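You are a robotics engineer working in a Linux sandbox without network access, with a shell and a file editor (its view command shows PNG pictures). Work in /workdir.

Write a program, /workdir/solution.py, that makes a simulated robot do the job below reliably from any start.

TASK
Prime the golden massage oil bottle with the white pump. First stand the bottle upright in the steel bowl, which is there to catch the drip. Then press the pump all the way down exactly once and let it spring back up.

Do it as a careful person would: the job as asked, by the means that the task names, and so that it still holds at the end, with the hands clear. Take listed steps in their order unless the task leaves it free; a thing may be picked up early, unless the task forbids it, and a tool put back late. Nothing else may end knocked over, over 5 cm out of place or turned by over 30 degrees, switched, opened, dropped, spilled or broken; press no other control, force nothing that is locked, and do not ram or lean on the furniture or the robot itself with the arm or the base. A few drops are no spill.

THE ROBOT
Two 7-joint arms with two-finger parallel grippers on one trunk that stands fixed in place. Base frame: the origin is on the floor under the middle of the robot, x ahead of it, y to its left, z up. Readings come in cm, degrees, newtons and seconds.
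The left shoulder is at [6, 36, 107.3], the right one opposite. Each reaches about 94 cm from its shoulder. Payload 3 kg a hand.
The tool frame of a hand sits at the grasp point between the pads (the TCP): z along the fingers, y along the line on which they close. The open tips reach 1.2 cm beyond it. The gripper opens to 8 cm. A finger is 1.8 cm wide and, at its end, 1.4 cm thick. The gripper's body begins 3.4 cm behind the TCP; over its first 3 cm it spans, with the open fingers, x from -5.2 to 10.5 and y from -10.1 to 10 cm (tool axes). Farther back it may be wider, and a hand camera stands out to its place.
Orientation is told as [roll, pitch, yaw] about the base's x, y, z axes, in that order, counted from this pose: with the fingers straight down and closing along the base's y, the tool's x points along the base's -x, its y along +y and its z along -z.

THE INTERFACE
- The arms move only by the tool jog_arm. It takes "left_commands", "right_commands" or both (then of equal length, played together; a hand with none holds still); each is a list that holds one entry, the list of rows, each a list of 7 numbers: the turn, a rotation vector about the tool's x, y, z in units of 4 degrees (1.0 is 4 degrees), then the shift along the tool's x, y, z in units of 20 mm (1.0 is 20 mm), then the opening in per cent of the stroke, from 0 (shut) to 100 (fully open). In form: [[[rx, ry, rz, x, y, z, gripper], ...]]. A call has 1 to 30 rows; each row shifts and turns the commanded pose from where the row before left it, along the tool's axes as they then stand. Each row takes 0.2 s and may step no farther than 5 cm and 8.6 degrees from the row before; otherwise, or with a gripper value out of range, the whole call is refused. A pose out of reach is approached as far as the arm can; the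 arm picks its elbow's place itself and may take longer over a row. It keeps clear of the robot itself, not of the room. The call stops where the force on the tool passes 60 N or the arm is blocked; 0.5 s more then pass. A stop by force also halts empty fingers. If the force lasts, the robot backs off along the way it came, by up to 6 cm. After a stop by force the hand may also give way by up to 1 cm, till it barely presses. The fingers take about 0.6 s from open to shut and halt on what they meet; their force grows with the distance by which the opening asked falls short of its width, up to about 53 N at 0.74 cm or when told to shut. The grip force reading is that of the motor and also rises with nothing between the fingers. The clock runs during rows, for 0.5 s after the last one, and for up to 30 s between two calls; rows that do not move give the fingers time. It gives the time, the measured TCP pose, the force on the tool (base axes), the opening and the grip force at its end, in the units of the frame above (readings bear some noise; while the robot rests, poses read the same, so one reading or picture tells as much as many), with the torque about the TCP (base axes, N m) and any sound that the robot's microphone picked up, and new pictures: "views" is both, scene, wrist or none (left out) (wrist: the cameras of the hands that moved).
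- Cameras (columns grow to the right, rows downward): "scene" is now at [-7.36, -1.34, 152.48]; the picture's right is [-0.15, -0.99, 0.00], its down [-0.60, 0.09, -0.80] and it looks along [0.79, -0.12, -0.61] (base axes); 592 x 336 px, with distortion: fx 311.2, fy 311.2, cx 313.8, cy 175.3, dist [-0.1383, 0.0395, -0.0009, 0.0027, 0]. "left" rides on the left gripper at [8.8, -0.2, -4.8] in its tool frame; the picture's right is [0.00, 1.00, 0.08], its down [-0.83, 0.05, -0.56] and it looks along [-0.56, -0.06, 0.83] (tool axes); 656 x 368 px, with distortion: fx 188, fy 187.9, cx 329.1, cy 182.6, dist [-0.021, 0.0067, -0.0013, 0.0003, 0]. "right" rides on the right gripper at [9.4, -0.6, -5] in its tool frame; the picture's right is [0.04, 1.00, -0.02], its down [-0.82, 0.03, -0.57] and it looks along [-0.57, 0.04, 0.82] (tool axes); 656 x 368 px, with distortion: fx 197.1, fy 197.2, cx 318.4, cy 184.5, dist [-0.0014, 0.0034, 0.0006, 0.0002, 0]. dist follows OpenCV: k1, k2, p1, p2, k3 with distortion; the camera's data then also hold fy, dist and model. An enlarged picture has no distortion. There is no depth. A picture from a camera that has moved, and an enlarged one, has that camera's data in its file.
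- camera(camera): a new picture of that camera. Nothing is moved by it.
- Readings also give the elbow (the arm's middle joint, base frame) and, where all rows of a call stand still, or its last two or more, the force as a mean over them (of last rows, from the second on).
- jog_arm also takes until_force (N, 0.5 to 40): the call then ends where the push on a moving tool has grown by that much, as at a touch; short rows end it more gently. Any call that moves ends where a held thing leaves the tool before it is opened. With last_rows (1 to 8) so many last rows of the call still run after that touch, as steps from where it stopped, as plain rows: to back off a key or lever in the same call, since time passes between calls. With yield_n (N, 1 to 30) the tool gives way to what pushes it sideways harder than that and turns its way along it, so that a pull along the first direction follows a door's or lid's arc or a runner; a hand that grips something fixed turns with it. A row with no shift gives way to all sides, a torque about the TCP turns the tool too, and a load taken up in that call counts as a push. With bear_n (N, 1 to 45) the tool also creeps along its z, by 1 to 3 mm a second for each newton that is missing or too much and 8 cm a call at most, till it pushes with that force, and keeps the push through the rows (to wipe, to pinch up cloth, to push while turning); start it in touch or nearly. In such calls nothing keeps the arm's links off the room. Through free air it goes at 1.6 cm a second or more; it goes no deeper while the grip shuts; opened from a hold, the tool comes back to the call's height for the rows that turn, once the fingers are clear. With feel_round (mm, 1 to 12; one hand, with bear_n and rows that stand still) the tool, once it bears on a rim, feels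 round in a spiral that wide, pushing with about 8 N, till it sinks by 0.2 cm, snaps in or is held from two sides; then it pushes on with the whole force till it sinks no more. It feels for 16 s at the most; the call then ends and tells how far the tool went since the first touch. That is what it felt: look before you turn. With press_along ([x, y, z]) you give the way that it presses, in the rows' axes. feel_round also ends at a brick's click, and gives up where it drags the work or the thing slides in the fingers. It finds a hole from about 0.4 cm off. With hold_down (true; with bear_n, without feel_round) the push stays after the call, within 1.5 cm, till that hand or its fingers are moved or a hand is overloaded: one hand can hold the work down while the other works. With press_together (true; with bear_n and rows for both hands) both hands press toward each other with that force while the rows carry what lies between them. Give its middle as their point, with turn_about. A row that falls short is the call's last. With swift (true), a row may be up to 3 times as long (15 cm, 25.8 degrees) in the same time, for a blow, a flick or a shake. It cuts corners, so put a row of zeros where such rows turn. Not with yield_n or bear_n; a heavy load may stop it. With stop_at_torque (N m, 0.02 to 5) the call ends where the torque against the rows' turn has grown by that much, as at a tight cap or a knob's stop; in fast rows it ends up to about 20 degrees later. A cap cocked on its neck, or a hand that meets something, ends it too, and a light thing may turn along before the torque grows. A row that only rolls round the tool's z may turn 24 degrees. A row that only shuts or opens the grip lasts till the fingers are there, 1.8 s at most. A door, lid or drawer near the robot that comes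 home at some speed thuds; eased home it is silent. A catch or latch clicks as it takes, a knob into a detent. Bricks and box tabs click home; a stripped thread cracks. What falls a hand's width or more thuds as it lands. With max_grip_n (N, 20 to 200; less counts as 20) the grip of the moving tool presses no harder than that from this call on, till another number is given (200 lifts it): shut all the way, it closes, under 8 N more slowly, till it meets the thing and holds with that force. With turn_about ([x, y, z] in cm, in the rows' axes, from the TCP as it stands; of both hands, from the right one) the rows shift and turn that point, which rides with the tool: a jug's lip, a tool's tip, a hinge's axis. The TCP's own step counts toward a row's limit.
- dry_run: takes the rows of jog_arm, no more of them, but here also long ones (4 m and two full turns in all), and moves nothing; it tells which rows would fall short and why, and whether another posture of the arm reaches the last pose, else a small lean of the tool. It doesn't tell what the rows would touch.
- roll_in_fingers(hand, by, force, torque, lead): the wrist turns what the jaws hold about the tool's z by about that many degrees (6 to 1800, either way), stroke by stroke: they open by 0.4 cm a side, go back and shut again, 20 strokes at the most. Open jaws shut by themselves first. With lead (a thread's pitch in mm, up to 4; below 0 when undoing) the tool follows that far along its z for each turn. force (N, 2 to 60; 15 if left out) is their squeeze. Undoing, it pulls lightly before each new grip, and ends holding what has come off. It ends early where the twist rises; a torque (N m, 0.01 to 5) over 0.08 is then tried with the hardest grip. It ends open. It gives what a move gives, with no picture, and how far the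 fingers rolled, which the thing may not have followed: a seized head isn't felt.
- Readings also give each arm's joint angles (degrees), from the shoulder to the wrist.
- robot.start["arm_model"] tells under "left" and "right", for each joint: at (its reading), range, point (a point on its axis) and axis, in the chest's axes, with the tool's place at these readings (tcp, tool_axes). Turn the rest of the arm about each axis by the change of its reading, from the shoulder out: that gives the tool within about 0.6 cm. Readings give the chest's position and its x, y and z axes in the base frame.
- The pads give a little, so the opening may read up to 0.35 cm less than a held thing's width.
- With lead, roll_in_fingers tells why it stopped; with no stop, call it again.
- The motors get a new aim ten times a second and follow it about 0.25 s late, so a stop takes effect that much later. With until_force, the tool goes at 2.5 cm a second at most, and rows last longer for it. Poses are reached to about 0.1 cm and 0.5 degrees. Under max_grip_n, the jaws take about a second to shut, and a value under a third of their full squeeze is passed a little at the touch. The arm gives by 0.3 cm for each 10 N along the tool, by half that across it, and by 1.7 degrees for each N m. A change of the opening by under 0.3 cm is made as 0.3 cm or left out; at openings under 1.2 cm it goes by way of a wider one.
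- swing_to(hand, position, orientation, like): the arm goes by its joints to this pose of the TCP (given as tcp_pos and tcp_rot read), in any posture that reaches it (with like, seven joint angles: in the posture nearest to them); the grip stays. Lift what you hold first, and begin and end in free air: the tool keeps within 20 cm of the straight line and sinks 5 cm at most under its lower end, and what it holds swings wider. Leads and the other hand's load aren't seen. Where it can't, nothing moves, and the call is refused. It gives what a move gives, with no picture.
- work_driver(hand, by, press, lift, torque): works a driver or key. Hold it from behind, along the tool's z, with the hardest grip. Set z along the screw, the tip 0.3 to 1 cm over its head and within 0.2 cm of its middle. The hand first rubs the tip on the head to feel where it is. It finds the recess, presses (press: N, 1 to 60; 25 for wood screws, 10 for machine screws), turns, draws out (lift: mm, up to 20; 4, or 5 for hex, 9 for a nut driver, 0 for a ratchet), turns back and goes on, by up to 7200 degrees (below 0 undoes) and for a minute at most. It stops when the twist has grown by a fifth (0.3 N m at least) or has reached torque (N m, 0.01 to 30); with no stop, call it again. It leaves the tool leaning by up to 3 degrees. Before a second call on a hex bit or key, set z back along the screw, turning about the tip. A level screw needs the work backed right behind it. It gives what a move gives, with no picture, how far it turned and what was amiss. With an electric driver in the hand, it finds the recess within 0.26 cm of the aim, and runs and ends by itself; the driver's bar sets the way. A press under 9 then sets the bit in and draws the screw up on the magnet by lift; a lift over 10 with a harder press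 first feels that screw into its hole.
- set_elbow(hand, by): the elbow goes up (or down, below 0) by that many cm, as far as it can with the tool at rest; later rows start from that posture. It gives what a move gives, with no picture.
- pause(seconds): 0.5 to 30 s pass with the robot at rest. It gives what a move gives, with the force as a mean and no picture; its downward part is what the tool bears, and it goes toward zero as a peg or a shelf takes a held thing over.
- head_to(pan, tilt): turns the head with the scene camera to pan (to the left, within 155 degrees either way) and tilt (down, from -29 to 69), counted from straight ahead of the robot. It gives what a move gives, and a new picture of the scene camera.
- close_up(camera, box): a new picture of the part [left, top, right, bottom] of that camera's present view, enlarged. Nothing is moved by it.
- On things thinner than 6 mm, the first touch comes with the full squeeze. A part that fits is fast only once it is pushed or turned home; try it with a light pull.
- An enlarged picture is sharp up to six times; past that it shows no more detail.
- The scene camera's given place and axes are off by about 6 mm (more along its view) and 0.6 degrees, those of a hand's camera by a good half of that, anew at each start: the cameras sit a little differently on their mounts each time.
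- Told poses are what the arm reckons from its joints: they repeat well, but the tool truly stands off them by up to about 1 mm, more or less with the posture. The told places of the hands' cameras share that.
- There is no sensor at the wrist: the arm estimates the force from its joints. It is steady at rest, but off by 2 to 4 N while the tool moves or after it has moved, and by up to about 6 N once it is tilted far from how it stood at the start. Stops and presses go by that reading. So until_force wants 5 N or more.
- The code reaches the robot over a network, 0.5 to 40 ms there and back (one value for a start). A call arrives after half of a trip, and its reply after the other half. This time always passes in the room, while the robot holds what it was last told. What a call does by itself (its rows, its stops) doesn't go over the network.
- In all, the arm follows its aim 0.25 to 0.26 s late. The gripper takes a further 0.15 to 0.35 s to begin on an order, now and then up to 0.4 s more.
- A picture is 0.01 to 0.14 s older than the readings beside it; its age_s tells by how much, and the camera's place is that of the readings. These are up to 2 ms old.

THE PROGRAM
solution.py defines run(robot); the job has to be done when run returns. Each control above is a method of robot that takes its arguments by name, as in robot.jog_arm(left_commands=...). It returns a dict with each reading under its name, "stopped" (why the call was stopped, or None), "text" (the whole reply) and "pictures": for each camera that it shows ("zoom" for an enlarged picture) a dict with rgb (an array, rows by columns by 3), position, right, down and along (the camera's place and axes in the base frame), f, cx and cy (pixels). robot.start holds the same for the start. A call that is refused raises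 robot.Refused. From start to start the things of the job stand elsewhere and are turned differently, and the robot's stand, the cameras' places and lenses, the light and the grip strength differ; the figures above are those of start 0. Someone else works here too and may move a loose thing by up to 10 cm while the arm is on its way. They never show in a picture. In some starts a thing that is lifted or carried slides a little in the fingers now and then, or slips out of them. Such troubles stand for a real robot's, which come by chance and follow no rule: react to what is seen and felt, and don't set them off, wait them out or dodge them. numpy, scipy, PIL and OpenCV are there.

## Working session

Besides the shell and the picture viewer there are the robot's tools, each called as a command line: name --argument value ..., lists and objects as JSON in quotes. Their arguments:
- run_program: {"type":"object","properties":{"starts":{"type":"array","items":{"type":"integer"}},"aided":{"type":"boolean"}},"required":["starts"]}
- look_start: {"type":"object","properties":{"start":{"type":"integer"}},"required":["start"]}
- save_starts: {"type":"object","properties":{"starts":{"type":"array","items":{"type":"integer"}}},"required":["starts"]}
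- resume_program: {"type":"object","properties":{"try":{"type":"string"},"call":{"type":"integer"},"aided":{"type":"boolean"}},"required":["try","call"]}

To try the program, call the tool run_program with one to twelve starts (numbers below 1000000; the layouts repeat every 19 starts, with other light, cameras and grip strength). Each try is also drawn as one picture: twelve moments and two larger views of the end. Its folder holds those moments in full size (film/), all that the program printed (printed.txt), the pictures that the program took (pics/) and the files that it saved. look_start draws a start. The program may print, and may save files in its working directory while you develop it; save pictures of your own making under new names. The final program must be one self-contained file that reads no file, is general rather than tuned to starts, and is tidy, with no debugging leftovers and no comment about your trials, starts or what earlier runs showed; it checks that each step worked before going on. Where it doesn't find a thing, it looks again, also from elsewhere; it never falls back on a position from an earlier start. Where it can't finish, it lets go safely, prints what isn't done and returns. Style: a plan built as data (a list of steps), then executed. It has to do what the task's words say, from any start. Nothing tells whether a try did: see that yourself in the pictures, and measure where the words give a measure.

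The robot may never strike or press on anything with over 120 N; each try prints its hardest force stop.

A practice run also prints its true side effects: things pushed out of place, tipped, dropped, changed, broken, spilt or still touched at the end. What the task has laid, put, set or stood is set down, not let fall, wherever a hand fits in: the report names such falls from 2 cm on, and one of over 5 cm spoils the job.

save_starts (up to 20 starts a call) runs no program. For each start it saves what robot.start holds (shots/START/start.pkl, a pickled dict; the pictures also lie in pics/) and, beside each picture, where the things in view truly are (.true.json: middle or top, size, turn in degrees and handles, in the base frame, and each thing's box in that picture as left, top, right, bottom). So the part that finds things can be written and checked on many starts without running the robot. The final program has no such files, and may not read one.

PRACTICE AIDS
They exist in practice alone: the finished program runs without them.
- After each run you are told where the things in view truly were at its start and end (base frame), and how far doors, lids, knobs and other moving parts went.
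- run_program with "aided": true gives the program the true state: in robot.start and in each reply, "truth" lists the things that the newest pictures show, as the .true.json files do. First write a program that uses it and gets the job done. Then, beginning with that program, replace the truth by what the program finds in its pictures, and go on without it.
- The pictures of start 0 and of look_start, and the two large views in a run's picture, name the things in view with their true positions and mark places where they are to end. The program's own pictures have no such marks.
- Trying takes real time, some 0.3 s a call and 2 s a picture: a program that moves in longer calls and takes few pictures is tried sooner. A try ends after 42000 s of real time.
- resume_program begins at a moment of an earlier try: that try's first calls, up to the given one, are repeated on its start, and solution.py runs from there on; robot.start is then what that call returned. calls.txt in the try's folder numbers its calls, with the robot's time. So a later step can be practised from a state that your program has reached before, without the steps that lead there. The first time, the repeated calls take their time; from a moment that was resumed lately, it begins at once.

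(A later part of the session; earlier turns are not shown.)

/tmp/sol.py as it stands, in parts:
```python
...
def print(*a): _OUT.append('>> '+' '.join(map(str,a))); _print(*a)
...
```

View /workdir/runs/029_start815018/film.png

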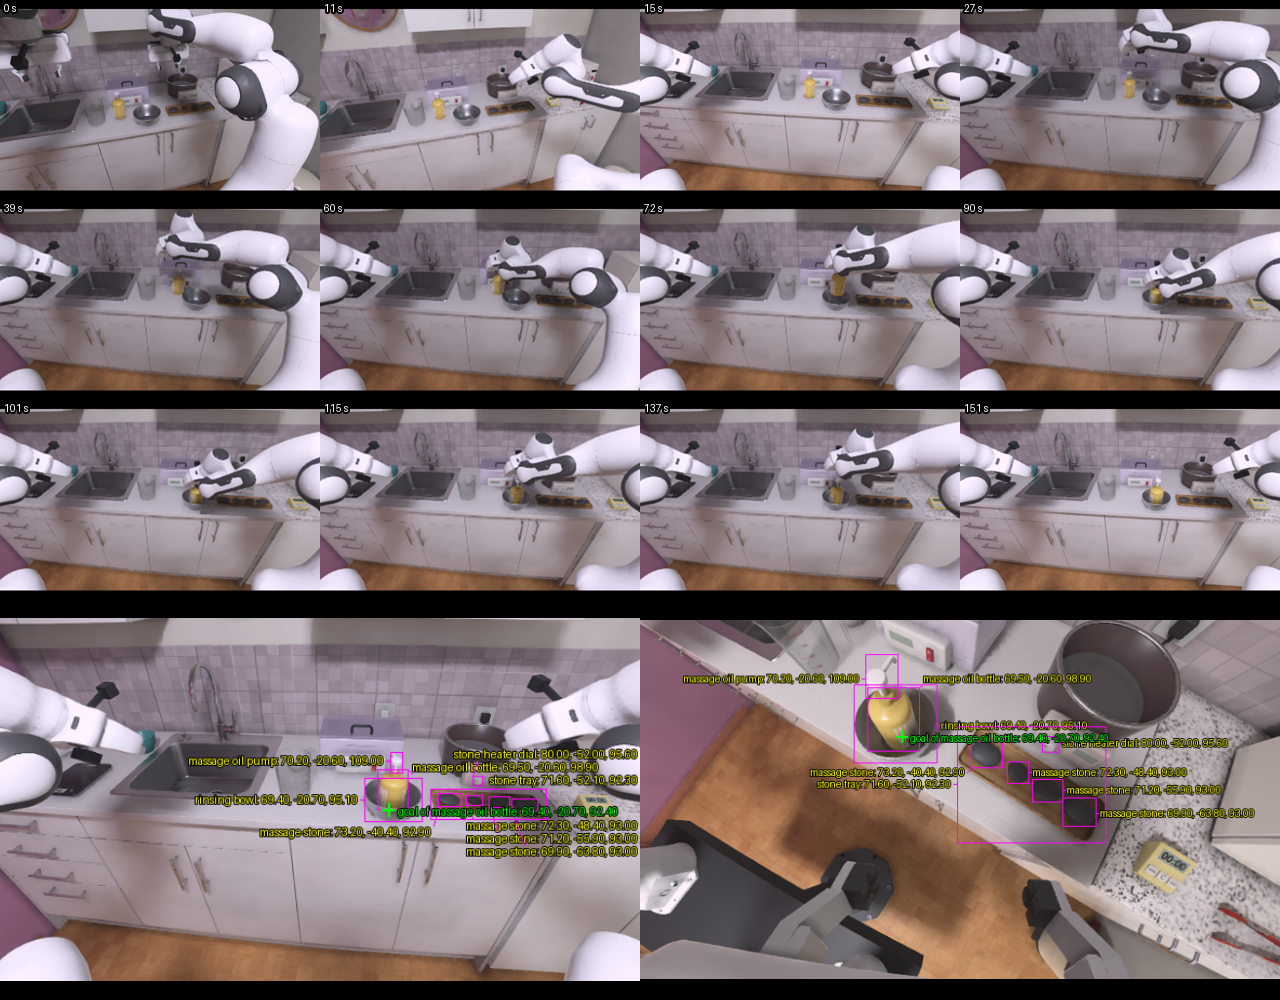

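```bash
cd /workdir && sed -n 325,555p solution.py
```

```text
    def support(self):
        """The upward force on the tool."""
        return self.reading[f"{self.side}_wrist_force"][2]

    def bearing(self, point):
        x, y, _ = point - ARM_BASES[self.side]
        return np.degrees(np.arctan2(y, x))

    def stretch(self, position, axes):
        """The distance from the shoulder to the wrist in that pose."""
        wrist = position - 20.7 * axes[:, 2] - ARM_BASES[self.side]
        along = wrist @ axes[:, 2]
        return np.hypot(along, np.linalg.norm(wrist - along * axes[:, 2]) - 8.8)

    def looking_from(self, point, axes):
        """The pose that puts the camera at this point."""
        return point - axes @ (self.lens + self.lens_error), axes

    def rows(self, path, step, turn):
        position, axes, rows = self.position, self.axes, []
        for next_position, next_axes in path:
            shift = next_position - position
            twist = Rotation.from_matrix(axes.T @ next_axes).as_rotvec(degrees=True)
            count = int(np.ceil(max(1, np.linalg.norm(shift) / step, np.linalg.norm(twist) / turn)))
            for done in range(count):
                now = axes @ Rotation.from_rotvec(twist * done / count, degrees=True).as_matrix()
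                rows.append([*(twist / count / 4), *(now.T @ shift / count / 2)])
            position, axes = next_position, next_axes
        return rows

    def commands(self, rows):
        return {f"{self.side}_commands": [[[*map(float, row), self.opening] for row in rows]]}

    def jog(self, rows, **options):
        self.resting = False
        self.reading = self.robot.jog_arm(**self.commands(rows), **options)

    def reaches(self, path):
        reply = self.robot.dry_run(**self.commands(self.rows(path, step=30, turn=45)))
        return "every row is in reach" in reply["text"]

    def move(self, position, axes, step=2.5, **options):
        rows = self.rows([(position, axes)], step, turn=5)
        for first in range(0, len(rows), 30):
            self.jog(rows[first:first + 30], **options)
            if self.reading["stopped"]:
                break
        self.check_arrival(position)

    def swing(self, position, axes, posture):
        angles = Rotation.from_matrix(axes @ self.ZERO_POSE).as_euler("xyz", degrees=True)
        self.reading = self.robot.swing_to(hand=self.side, position=[float(value) for value in position],
                                           orientation=angles.tolist(), like=posture)
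        self.resting = False
        self.check_arrival(position)

    def check_arrival(self, position):
        if self.reading["stopped"]:
            raise Setback(f"the {self.side} arm was stopped on its way")
        if np.linalg.norm(self.position - position) > 0.7:
            raise Setback(f"the {self.side} arm fell short")

    def rise(self, height):
        """Go straight up or down by that much, then return the upward force on the tool at rest."""
        count = int(np.ceil(abs(height))) or 1
        self.jog([[0, 0, 0, *(self.axes.T @ UP * height / count / 2)]] * count + [[0] * 6] * 4)
        return self.support

    def sink(self, depth, till):
        """Go down in short steps, by that depth at most, till the upward force on the tool is that large."""
        for _ in range(round(depth / 0.15)):
            if self.rise(-0.15) > till:
                return

    def set_jaws(self, opening):
        self.opening = opening
        self.jog([[0] * 6] * 3)

    def rest(self):
        if not self.resting:
            place, azimuth, tilt = REST_POSES[self.side]
            self.swing(place, tool_axes(azimuth, tilt), REST_POSTURE)
            self.resting = True

    def view(self):
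        return View(self.robot.camera(camera=self.side)["pictures"][self.side], self.axes @ self.lens_error)

    def close_up(self, box):
        return self.robot.close_up(camera=self.side, box=box)["pictures"]["zoom"]

    def close_view(self, box):
        return View(self.close_up(box), self.axes @ self.lens_error)

    @property
    def calibrated(self):
        return self.pads_seen > 0.55

    def calibrate(self):
        """Find the camera's true place on the hand from where it sees the open pads.

        They keep their place in the picture, so a mean of pictures washes out what lies behind them.
        """
        if self.pads_seen < 0.85:
            picture = self.close_up(self.pad_box)
            self.pad_pictures.append(picture["rgb"])
            view = View({**picture, "rgb": np.mean(self.pad_pictures, axis=0)})
            error, self.pads_seen = match_pads(view, self.position, self.axes)
            self.lens_error = error if self.calibrated else np.zeros(3)


@dataclass(frozen=True)
class Stance:
    """Which arm works, and which way its fingers point at the bottle."""
    arm: Arm
    azimuth: float
    tilt: float

    @property
    def axes(self):
        return tool_axes(self.azimuth, self.tilt)

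    def axes_at(self, point):
        """The same tilt, turned so that the arm reaches straight towards a point."""
        return tool_axes(self.arm.bearing(point), self.tilt)

    def looking_down(self, point):
        """The pose that puts the camera at this point with the least stretch."""
        return self.arm.looking_from(point, self.axes_at(point))

    def carrying(self, point):
        """The pose that holds the tool at this point, drawn in a little where the arm would be straight."""
        axes = self.axes_at(point)
        ahead = np.cross(UP, axes[:, 1])
        excess = self.arm.stretch(point, axes) - (FULL_STRETCH - 1)
        return point - np.clip(1.15 * excess, 0, 3) * ahead, axes

    def awkwardness(self, nozzle):
        """How near the nozzle comes to the hand. It may point away, or back between steep fingers."""
        off = abs((nozzle - self.azimuth + 180) % 360 - 180)
        if off <= min(20 + self.tilt, 60):
            return (off / 25) ** 2
        if off >= 165 and self.tilt <= 22:
            return ((180 - off) / 10) ** 2
        return np.inf


# ---------------------------------------------------------------- the job

class Job:
    """What is known of the bottle and the bowl, and the steps. A step that fails its check raises Setback."""

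    def __init__(self, robot):
        self.robot = robot
        self.arms = [Arm(robot, side) for side in ARM_BASES]
        self.gazes = cycle(GAZES)
        self.stance = None
        self.head = None  # middle of the top of the pump
        self.nozzle = None  # its bearing
        self.scale = 1.0  # of the bottle
        self.bowl = None  # a Match
        self.grip_shifts = cycle(GRIP_SHIFTS)
        self.grip_shift = next(self.grip_shifts)
        self.holding = False
        self.pump_level = None  # of the pump's top before the press
        self.travel = None  # of the pump in its one press

    @property
    def arm(self):
        return self.stance.arm

    @property
    def idle_arm(self):
        return next(arm for arm in self.arms if arm is not self.arm)

    @property
    def foot(self):
        return self.head - HEAD_TOP * self.scale * UP

    @property
    def grip(self):
        """Where the tool holds the standing bottle."""
        return self.foot + (GRIP_LEVEL * self.scale + self.grip_shift) * UP

    @property
    def seat(self):
        """Where the tool is when the held bottle stands in the middle of the bowl."""
        return self.bowl.place + FLOOR_LEVEL * UP + self.grip - self.foot

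    @property
    def clearance(self):
        return (RIM_LEVEL * self.bowl.scale + 2.2) * UP

    @property
    def in_bowl(self):
        return level_distance(self.head, self.bowl.place) < 8

    def view(self, camera):
        return View(self.robot.camera(camera=camera)["pictures"][camera])

    def find(self, name, shape, levels, matcher):
        """Look for a thing all over the counter: from the head, failing that from each hand."""
        for camera in CAMERAS:
            view = self.view(camera)
            for place in seek(view, shape, WORK_AREA, levels):
                reply = self.robot.close_up(camera=camera, box=view.box(place + 6 * UP, 13))
                found = matcher(View(reply["pictures"]["zoom"]), place)
                if found.share > 0.42 and abs(found.scale - 1) < 0.15:
                    return found
        raise Setback(f"the {name} is not seen standing on the counter")

    def level_bowl(self):
        """The bottle gives the height of the counter, and with it that of the bowl."""
        self.bowl.place[2] = self.foot[2] - FLOOR_LEVEL * self.in_bowl

    def way(self, stance):
        """The poses from the look at the bottle to the bottle standing in the bowl."""
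        return [stance.looking_down(self.head + FAR * UP),
                stance.arm.looking_from(self.head + NEAR * UP, stance.axes),
                (self.grip, stance.axes),
                stance.carrying(self.grip + self.clearance),
                (self.seat + self.clearance, stance.axes_at(self.seat)),
                (self.seat, stance.axes_at(self.seat))]

    def stances(self, nozzle):
        """The ways to work on the bottle, handiest first; while the nozzle is unknown, to look at it."""
        rated = []
        for arm, turn, tilt in product(self.arms, range(-60, 61, 5), range(22, 47, 6)):
            stance = Stance(arm, arm.bearing(self.head) + turn, tilt)
            stretch = max(arm.stretch(*pose) for pose in self.way(stance))
            cost = max(0, stretch - 68) ** 2 + (turn / 15) ** 2 + ((tilt - 28) / 10) ** 2 + arm.resting
            cost += 100 * (stretch > FULL_STRETCH)
```

```bash
cd /workdir && for d in runs/028_* runs/029_*; do echo "$d: $(tr '\n' '|' < $d/printed.txt | cut -c1-220)"; done; ls runs/029_start815018; sed -n 1,5p runs/029_start815018/calls.txt | cut -c1-250
```

```text
runs/028_start815000: Could not grip the stem of the pump: the bottle has been moved.|Done: the bottle stands in the bowl, and its pump was pressed once and is up again.|
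runs/028_start815001: Done: the bottle stands in the bowl, and its pump was pressed once and is up again.|
runs/028_start815002: Done: the bottle stands in the bowl, and its pump was pressed once and is up again.|
runs/028_start815003: Done: the bottle stands in the bowl, and its pump was pressed once and is up again.|
runs/028_start815004: Done: the bottle stands in the bowl, and its pump was pressed once and is up again.|
runs/028_start815005: Done: the bottle stands in the bowl, and its pump was pressed once and is up again.|
runs/028_start815006: Could not grip the stem of the pump: the bottle has been moved.|Done: the bottle stands in the bowl, and its pump was pressed once and is up again.|
runs/028_start815007: Done: the bottle stands in the bowl, and its pump was pressed once and is up again.|
runs/028_start815008: Done: the bottle stands in the bowl, and its pump was pressed once and is up again.|
runs/028_start815009: Done: the bottle stands in the bowl, and its pump was pressed once and is up again.|
runs/029_start815010: Done: the bottle stands in the bowl, and its pump was pressed once and is up again.|
runs/029_start815011: Done: the bottle stands in the bowl, and its pump was pressed once and is up again.|
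runs/029_start815012: Done: the bottle stands in the bowl, and its pump was pressed once and is up again.|
runs/029_start815013: Done: the bottle stands in the bowl, and its pump was pressed once and is up again.|
runs/029_start815014: Could not grip the stem of the pump: the bottle has been moved.|Done: the bottle stands in the bowl, and its pump was pressed once and is up again.|
runs/029_start815015: Done: the bottle stands in the bowl, and its pump was pressed once and is up again.|
runs/029_start815016: Done: the bottle stands in the bowl, and its pump was pressed once and is up again.|
runs/029_start815017: Done: the bottle stands in the bowl, and its pump was pressed once and is up again.|
runs/029_start815018: Could not grip the stem of the pump: the bottle has been moved.|Done: the bottle stands in the bowl, and its pump was pressed once and is up again.|
calls.txt
film
film.png
pics
printed.txt
solution.py
1 0.0 s camera
2 0.1 s camera
3 5.7 s swing_to
4 11.5 s swing_to
5 12.7 s head_to
```

```bash
cd /workdir && for s in 028_start815001 028_start815002 028_start815000 028_start815006 029_start815013 029_start815014 029_start815018; do echo "== $s"; awk '{printf "%s:%s ", $1, substr($4,1,4)}' runs/$s/calls.txt | sed 's/jog_/j/g; s/came/C/g; s/clos/Z/g; s/swin/S/g; s/dry_/D/g'; echo; done; ls runs/029_start815018/pics | head -60
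```

```text
== 028_start815001
1:C 2:C 3:S 4:S 5:head 6:C 7:Z 8:C 9:Z 10:S 11:Z 12:j 13:C 14:Z 15:S 16:S 17:D 18:Z 19:j 20:C 21:S 22:j 23:C 24:Z 25:j 26:C 27:Z 28:j 29:j 30:C 31:j 32:C 33:j 34:C 35:j 36:C 37:j 38:C 39:j 40:C 41:j 42:C 43:j 44:j 45:C 46:j 47:j 48:j 49:C 50:j 51:j 52:C 53:j 54:j 55:j 56:j 57:j 58:j 59:j 60:j 61:j 62:j 63:j 64:j 65:j 66:j 67:j 68:j 69:j 70:j 71:j 72:j 73:j 74:C 75:j 76:j 77:C 78:Z 79:j 80:C 81:Z 82:j 83:C 84:j 85:j 86:j 87:j 88:j 89:j 90:j 91:j 92:j 93:j 94:j 95:j 96:j 97:j 98:j 99:j 100:j 101:j 102:j 103:j 104:j 105:C 106:Z 107:j 108:C 109:Z 110:j 111:C 112:Z 113:j 114:j 115:S 
== 028_start815002
1:C 2:C 3:S 4:S 5:head 6:C 7:Z 8:C 9:Z 10:S 11:Z 12:j 13:C 14:Z 15:S 16:S 17:D 18:Z 19:D 20:j 21:Z 22:D 23:j 24:Z 25:D 26:j 27:Z 28:D 29:j 30:Z 31:j 32:C 33:S 34:j 35:C 36:Z 37:j 38:C 39:Z 40:j 41:j 42:C 43:j 44:C 45:j 46:C 47:j 48:C 49:j 50:C 51:j 52:C 53:j 54:C 55:j 56:j 57:C 58:j 59:j 60:j 61:C 62:j 63:j 64:C 65:j 66:j 67:j 68:j 69:j 70:j 71:j 72:j 73:j 74:j 75:j 76:j 77:j 78:j 79:j 80:j 81:j 82:j 83:j 84:j 85:C 86:j 87:j 88:C 89:Z 90:j 91:C 92:Z 93:j 94:C 95:j 96:j 97:j 98:j 99:j 100:j 101:j 102:j 103:j 104:j 105:j 106:j 107:j 108:j 109:j 110:j 111:j 112:j 113:j 114:j 115:j 116:j 117:j 118:C 119:Z 120:j 121:C 122:Z 123:j 124:C 125:Z 126:j 127:j 128:S 
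== 028_start815000
1:C 2:C 3:S 4:S 5:head 6:C 7:Z 8:C 9:Z 10:S 11:Z 12:j 13:C 14:Z 15:S 16:D 17:Z 18:j 19:C 20:S 21:j 22:C 23:Z 24:j 25:C 26:Z 27:j 28:j 29:C 30:j 31:j 32:S 33:Z 34:j 35:C 36:j 37:C 38:Z 39:S 40:D 41:j 42:C 43:S 44:j 45:C 46:Z 47:j 48:C 49:Z 50:j 51:j 52:C 53:j 54:C 55:j 56:C 57:j 58:C 59:j 60:C 61:j 62:C 63:j 64:C 65:j 66:j 67:C 68:j 69:j 70:j 71:C 72:j 73:j 74:C 75:j 76:j 77:j 78:j 79:j 80:j 81:j 82:j 83:j 84:j 85:j 86:j 87:j 88:j 89:j 90:j 91:j 92:j 93:j 94:j 95:j 96:j 97:C 98:j 99:j 100:C 101:Z 102:j 103:C 104:Z 105:j 106:C 107:j 108:j 109:j 110:j 111:j 112:j 113:j 114:j 115:j 116:j 117:j 118:j 119:j 120:j 121:j 122:j 123:j 124:C 125:Z 126:j 127:C 128:Z 129:j 130:C 131:Z 132:j 133:j 134:S 
== 028_start815006
1:C 2:C 3:S 4:S 5:head 6:C 7:Z 8:C 9:Z 10:S 11:Z 12:j 13:C 14:Z 15:S 16:S 17:D 18:Z 19:j 20:C 21:S 22:j 23:C 24:Z 25:j 26:C 27:Z 28:j 29:j 30:C 31:j 32:C 33:j 34:j 35:S 36:Z 37:j 38:C 39:j 40:C 41:Z 42:S 43:D 44:Z 45:j 46:C 47:S 48:j 49:C 50:Z 51:j 52:C 53:Z 54:j 55:j 56:C 57:j 58:C 59:j 60:C 61:j 62:C 63:j 64:C 65:j 66:C 67:j 68:C 69:j 70:j 71:C 72:j 73:j 74:j 75:C 76:j 77:j 78:C 79:j 80:j 81:j 82:j 83:j 84:j 85:j 86:j 87:j 88:j 89:j 90:j 91:j 92:j 93:j 94:j 95:j 96:j 97:j 98:j 99:C 100:j 101:j 102:C 103:Z 104:j 105:C 106:Z 107:j 108:C 109:j 110:j 111:j 112:j 113:j 114:j 115:j 116:j 117:j 118:j 119:j 120:j 121:j 122:j 123:j 124:j 125:j 126:j 127:j 128:j 129:j 130:j 131:C 132:Z 133:j 134:C 135:Z 136:j 137:C 138:Z 139:j 140:j 141:S 
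== 029_start815013
1:C 2:C 3:S 4:S 5:head 6:C 7:Z 8:C 9:Z 10:S 11:Z 12:j 13:C 14:Z 15:S 16:S 17:D 18:Z 19:D 20:j 21:Z 22:D 23:j 24:Z 25:D 26:j 27:Z 28:j 29:C 30:S 31:j 32:C 33:Z 34:j 35:C 36:Z 37:j 38:j 39:C 40:j 41:C 42:j 43:C 44:j 45:C 46:j 47:C 48:j 49:C 50:j 51:C 52:j 53:j 54:C 55:j 56:j 57:j 58:C 59:j 60:j 61:C 62:j 63:j 64:j 65:j 66:j 67:j 68:j 69:j 70:j 71:j 72:j 73:j 74:j 75:j 76:j 77:j 78:j 79:j 80:j 81:j 82:C 83:j 84:j 85:C 86:Z 87:j 88:C 89:Z 90:j 91:C 92:j 93:j 94:j 95:j 96:j 97:j 98:j 99:j 100:j 101:j 102:j 103:j 104:j 105:j 106:j 107:j 108:j 109:j 110:j 111:j 112:j 113:j 114:C 115:Z 116:j 117:C 118:Z 119:j 120:C 121:Z 122:j 123:j 124:S 
== 029_start815014
1:C 2:C 3:S 4:S 5:head 6:C 7:Z 8:C 9:Z 10:S 11:Z 12:j 13:C 14:Z 15:S 16:D 17:j 18:C 19:S 20:j 21:C 22:Z 23:j 24:C 25:Z 26:j 27:j 28:C 29:j 30:j 31:S 32:j 33:C 34:j 35:C 36:Z 37:S 38:D 39:j 40:C 41:S 42:j 43:C 44:Z 45:j 46:C 47:Z 48:j 49:j 50:C 51:j 52:C 53:j 54:C 55:j 56:C 57:j 58:C 59:j 60:C 61:j 62:C 63:j 64:j 65:C 66:j 67:j 68:j 69:C 70:j 71:j 72:C 73:j 74:j 75:j 76:j 77:j 78:j 79:j 80:j 81:j 82:j 83:j 84:j 85:j 86:j 87:j 88:j 89:j 90:j 91:j 92:j 93:j 94:C 95:j 96:j 97:C 98:Z 99:j 100:C 101:Z 102:j 103:C 104:j 105:j 106:j 107:j 108:j 109:j 110:j 111:j 112:j 113:j 114:j 115:j 116:j 117:j 118:j 119:j 120:j 121:j 122:j 123:j 124:j 125:j 126:j 127:C 128:Z 129:j 130:C 131:Z 132:j 133:C 134:Z 135:j 136:j 137:S 
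== 029_start815018
1:C 2:C 3:S 4:S 5:head 6:C 7:Z 8:C 9:Z 10:S 11:Z 12:j 13:C 14:Z 15:S 16:D 17:Z 18:j 19:C 20:S 21:j 22:C 23:Z 24:j 25:C 26:Z 27:j 28:j 29:C 30:j 31:C 32:j 33:j 34:S 35:Z 36:j 37:C 38:j 39:C 40:Z 41:S 42:D 43:Z 44:j 45:C 46:S 47:j 48:C 49:Z 50:j 51:C 52:Z 53:j 54:j 55:C 56:j 57:C 58:j 59:C 60:j 61:C 62:j 63:C 64:j 65:C 66:j 67:C 68:j 69:j 70:C 71:j 72:j 73:j 74:C 75:j 76:j 77:C 78:j 79:j 80:j 81:j 82:j 83:j 84:j 85:j 86:j 87:j 88:j 89:j 90:j 91:j 92:j 93:j 94:j 95:j 96:j 97:j 98:C 99:j 100:j 101:C 102:Z 103:j 104:C 105:Z 106:j 107:C 108:j 109:j 110:j 111:j 112:j 113:j 114:j 115:j 116:j 117:j 118:j 119:j 120:j 121:j 122:j 123:j 124:j 125:C 126:Z 127:j 128:C 129:Z 130:j 131:C 132:Z 133:j 134:j 135:S 
000_left.json
000_left.png
000_right.json
000_right.png
000_scene.json
000_scene.png
001_left.json
001_left.png
002_right.json
002_right.png
007_scene.json
007_scene.png
008_scene.json
008_scene.png
009_zoom.json
009_zoom.png
010_scene.json
010_scene.png
011_zoom.json
011_zoom.png
013_zoom.json
013_zoom.png
016_right.json
016_right.png
017_zoom.json
017_zoom.png
020_zoom.json
020_zoom.png
022_right.json
022_right.png
026_right.json
026_right.png
027_zoom.json
027_zoom.png
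029_right.json
029_right.png
030_zoom.json
030_zoom.png
034_right.json
034_right.png
036_right.json
036_right.png
041_zoom.json
041_zoom.png
043_right.json
043_right.png
045_right.json
045_right.png
046_zoom.json
046_zoom.png
049_zoom.json
049_zoom.png
052_right.json
052_right.png
055_right.json
055_right.png
056_zoom.json
056_zoom.png
058_right.json
058_right.png
```

```bash
cd /workdir && ls runs/029_start815014/pics | grep png | tr '\n' ' '; python - <<'E'
from PIL import Image
import glob,os
rows=[]
a=['runs/029_start815018/pics/%s_right.png'%n for n in ('029','034','036')]
fs=sorted(f for f in glob.glob('runs/029_start815014/pics/*.png') if 'zoom' not in f and 'scene' not in f)
print(fs)
b=fs[6:9]
W,H=656,368
im=Image.new('RGB',(3*W,2*H))
for r,l in enumerate((a,b)):
    for c,f in enumerate(l): im.paste(Image.open(f),(c*W,r*H))
print(b)
im.save('moved_check.png')
E
```

```text
000_left.png 000_right.png 000_scene.png 001_left.png 002_right.png 007_scene.png 008_scene.png 009_zoom.png 010_scene.png 011_zoom.png 014_zoom.png 016_left.png 017_zoom.png 022_left.png 025_left.png 026_zoom.png 029_left.png 030_zoom.png 033_left.png 040_left.png 042_left.png 043_zoom.png 048_left.png 051_left.png 052_zoom.png 055_left.png 056_zoom.png 059_left.png 061_left.png 064_left.png 066_left.png 068_left.png 070_left.png 072_left.png 076_left.png 081_left.png 085_left.png 112_left.png 116_left.png 117_zoom.png 119_left.png 120_zoom.png 122_left.png 151_left.png 152_zoom.png 154_left.png 155_zoom.png 157_left.png 158_zoom.png ['runs/029_start815014/pics/000_left.png', 'runs/029_start815014/pics/000_right.png', 'runs/029_start815014/pics/001_left.png', 'runs/029_start815014/pics/002_right.png', 'runs/029_start815014/pics/016_left.png', 'runs/029_start815014/pics/022_left.png', 'runs/029_start815014/pics/025_left.png',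 'runs/029_start815014/pics/029_left.png', 'runs/029_start815014/pics/033_left.png', 'runs/029_start815014/pics/040_left.png', 'runs/029_start815014/pics/042_left.png', 'runs/029_start815014/pics/048_left.png', 'runs/029_start815014/pics/051_left.png', 'runs/029_start815014/pics/055_left.png', 'runs/029_start815014/pics/059_left.png', 'runs/029_start815014/pics/061_left.png', 'runs/029_start815014/pics/064_left.png', 'runs/029_start815014/pics/066_left.png', 'runs/029_start815014/pics/068_left.png', 'runs/029_start815014/pics/070_left.png', 'runs/029_start815014/pics/072_left.png', 'runs/029_start815014/pics/076_left.png', 'runs/029_start815014/pics/081_left.png', 'runs/029_start815014/pics/085_left.png', 'runs/029_start815014/pics/112_left.png', 'runs/029_start815014/pics/116_left.png', 'runs/029_start815014/pics/119_left.png', 'runs/029_start815014/pics/122_left.png', 'runs/029_start815014/pics/151_left.png', 'runs/029_start815014/pics/154_left.png', 'runs/029_start815014/pics/157_left.png']
['runs/029_start815014/pics/025_left.png', 'runs/029_start815014/pics/029_left.png', 'runs/029_start815014/pics/033_left.png']
```

View /workdir/moved_check.png

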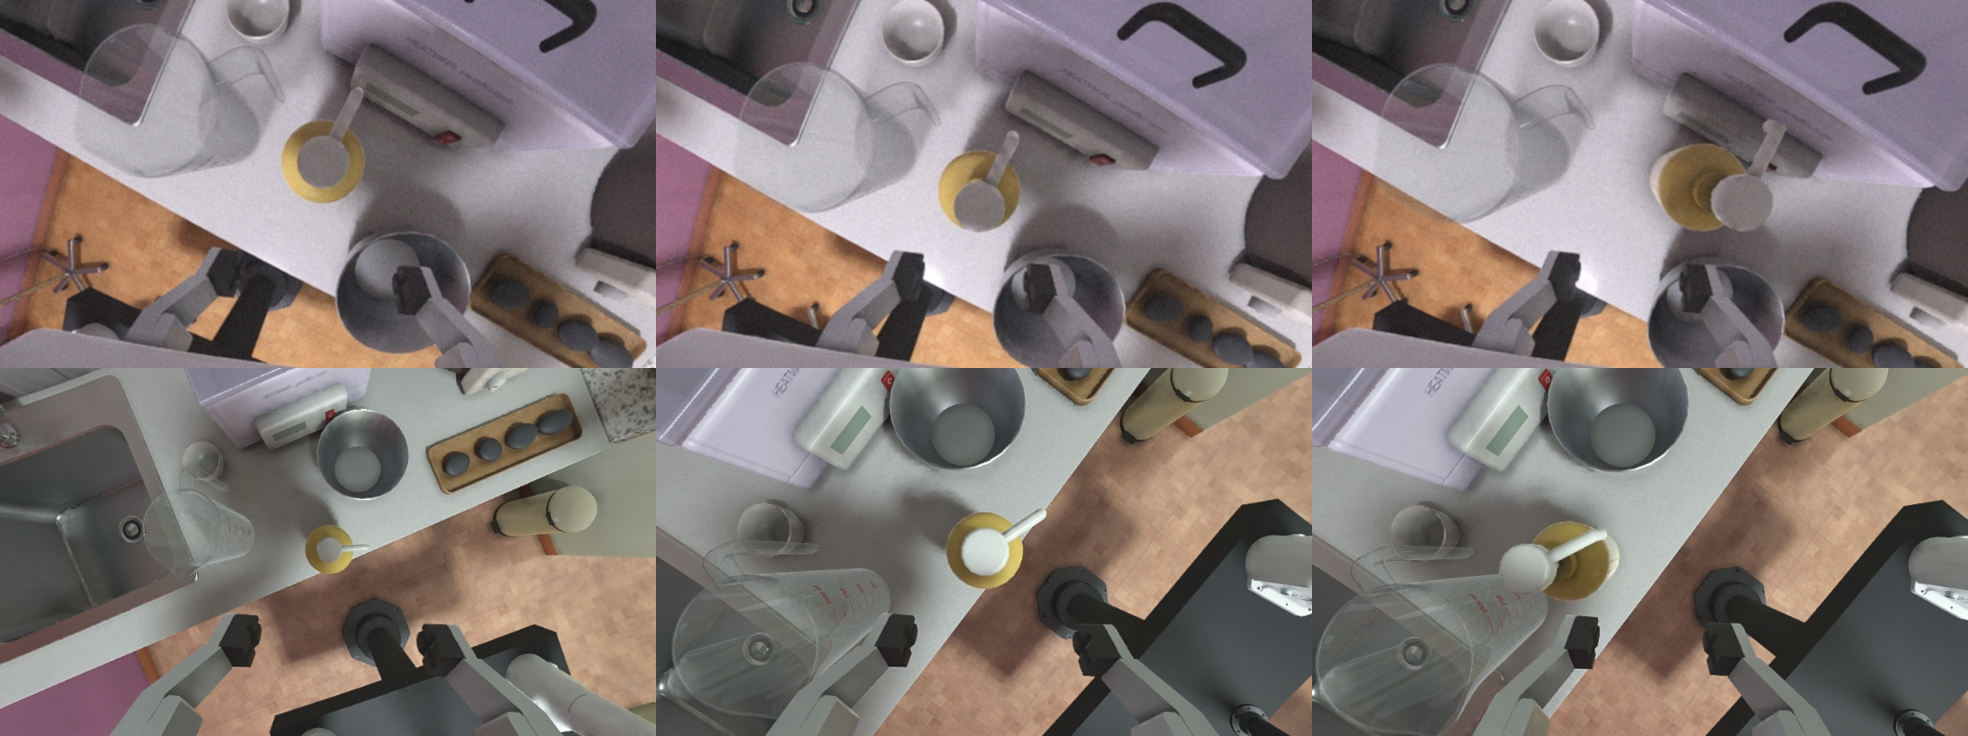

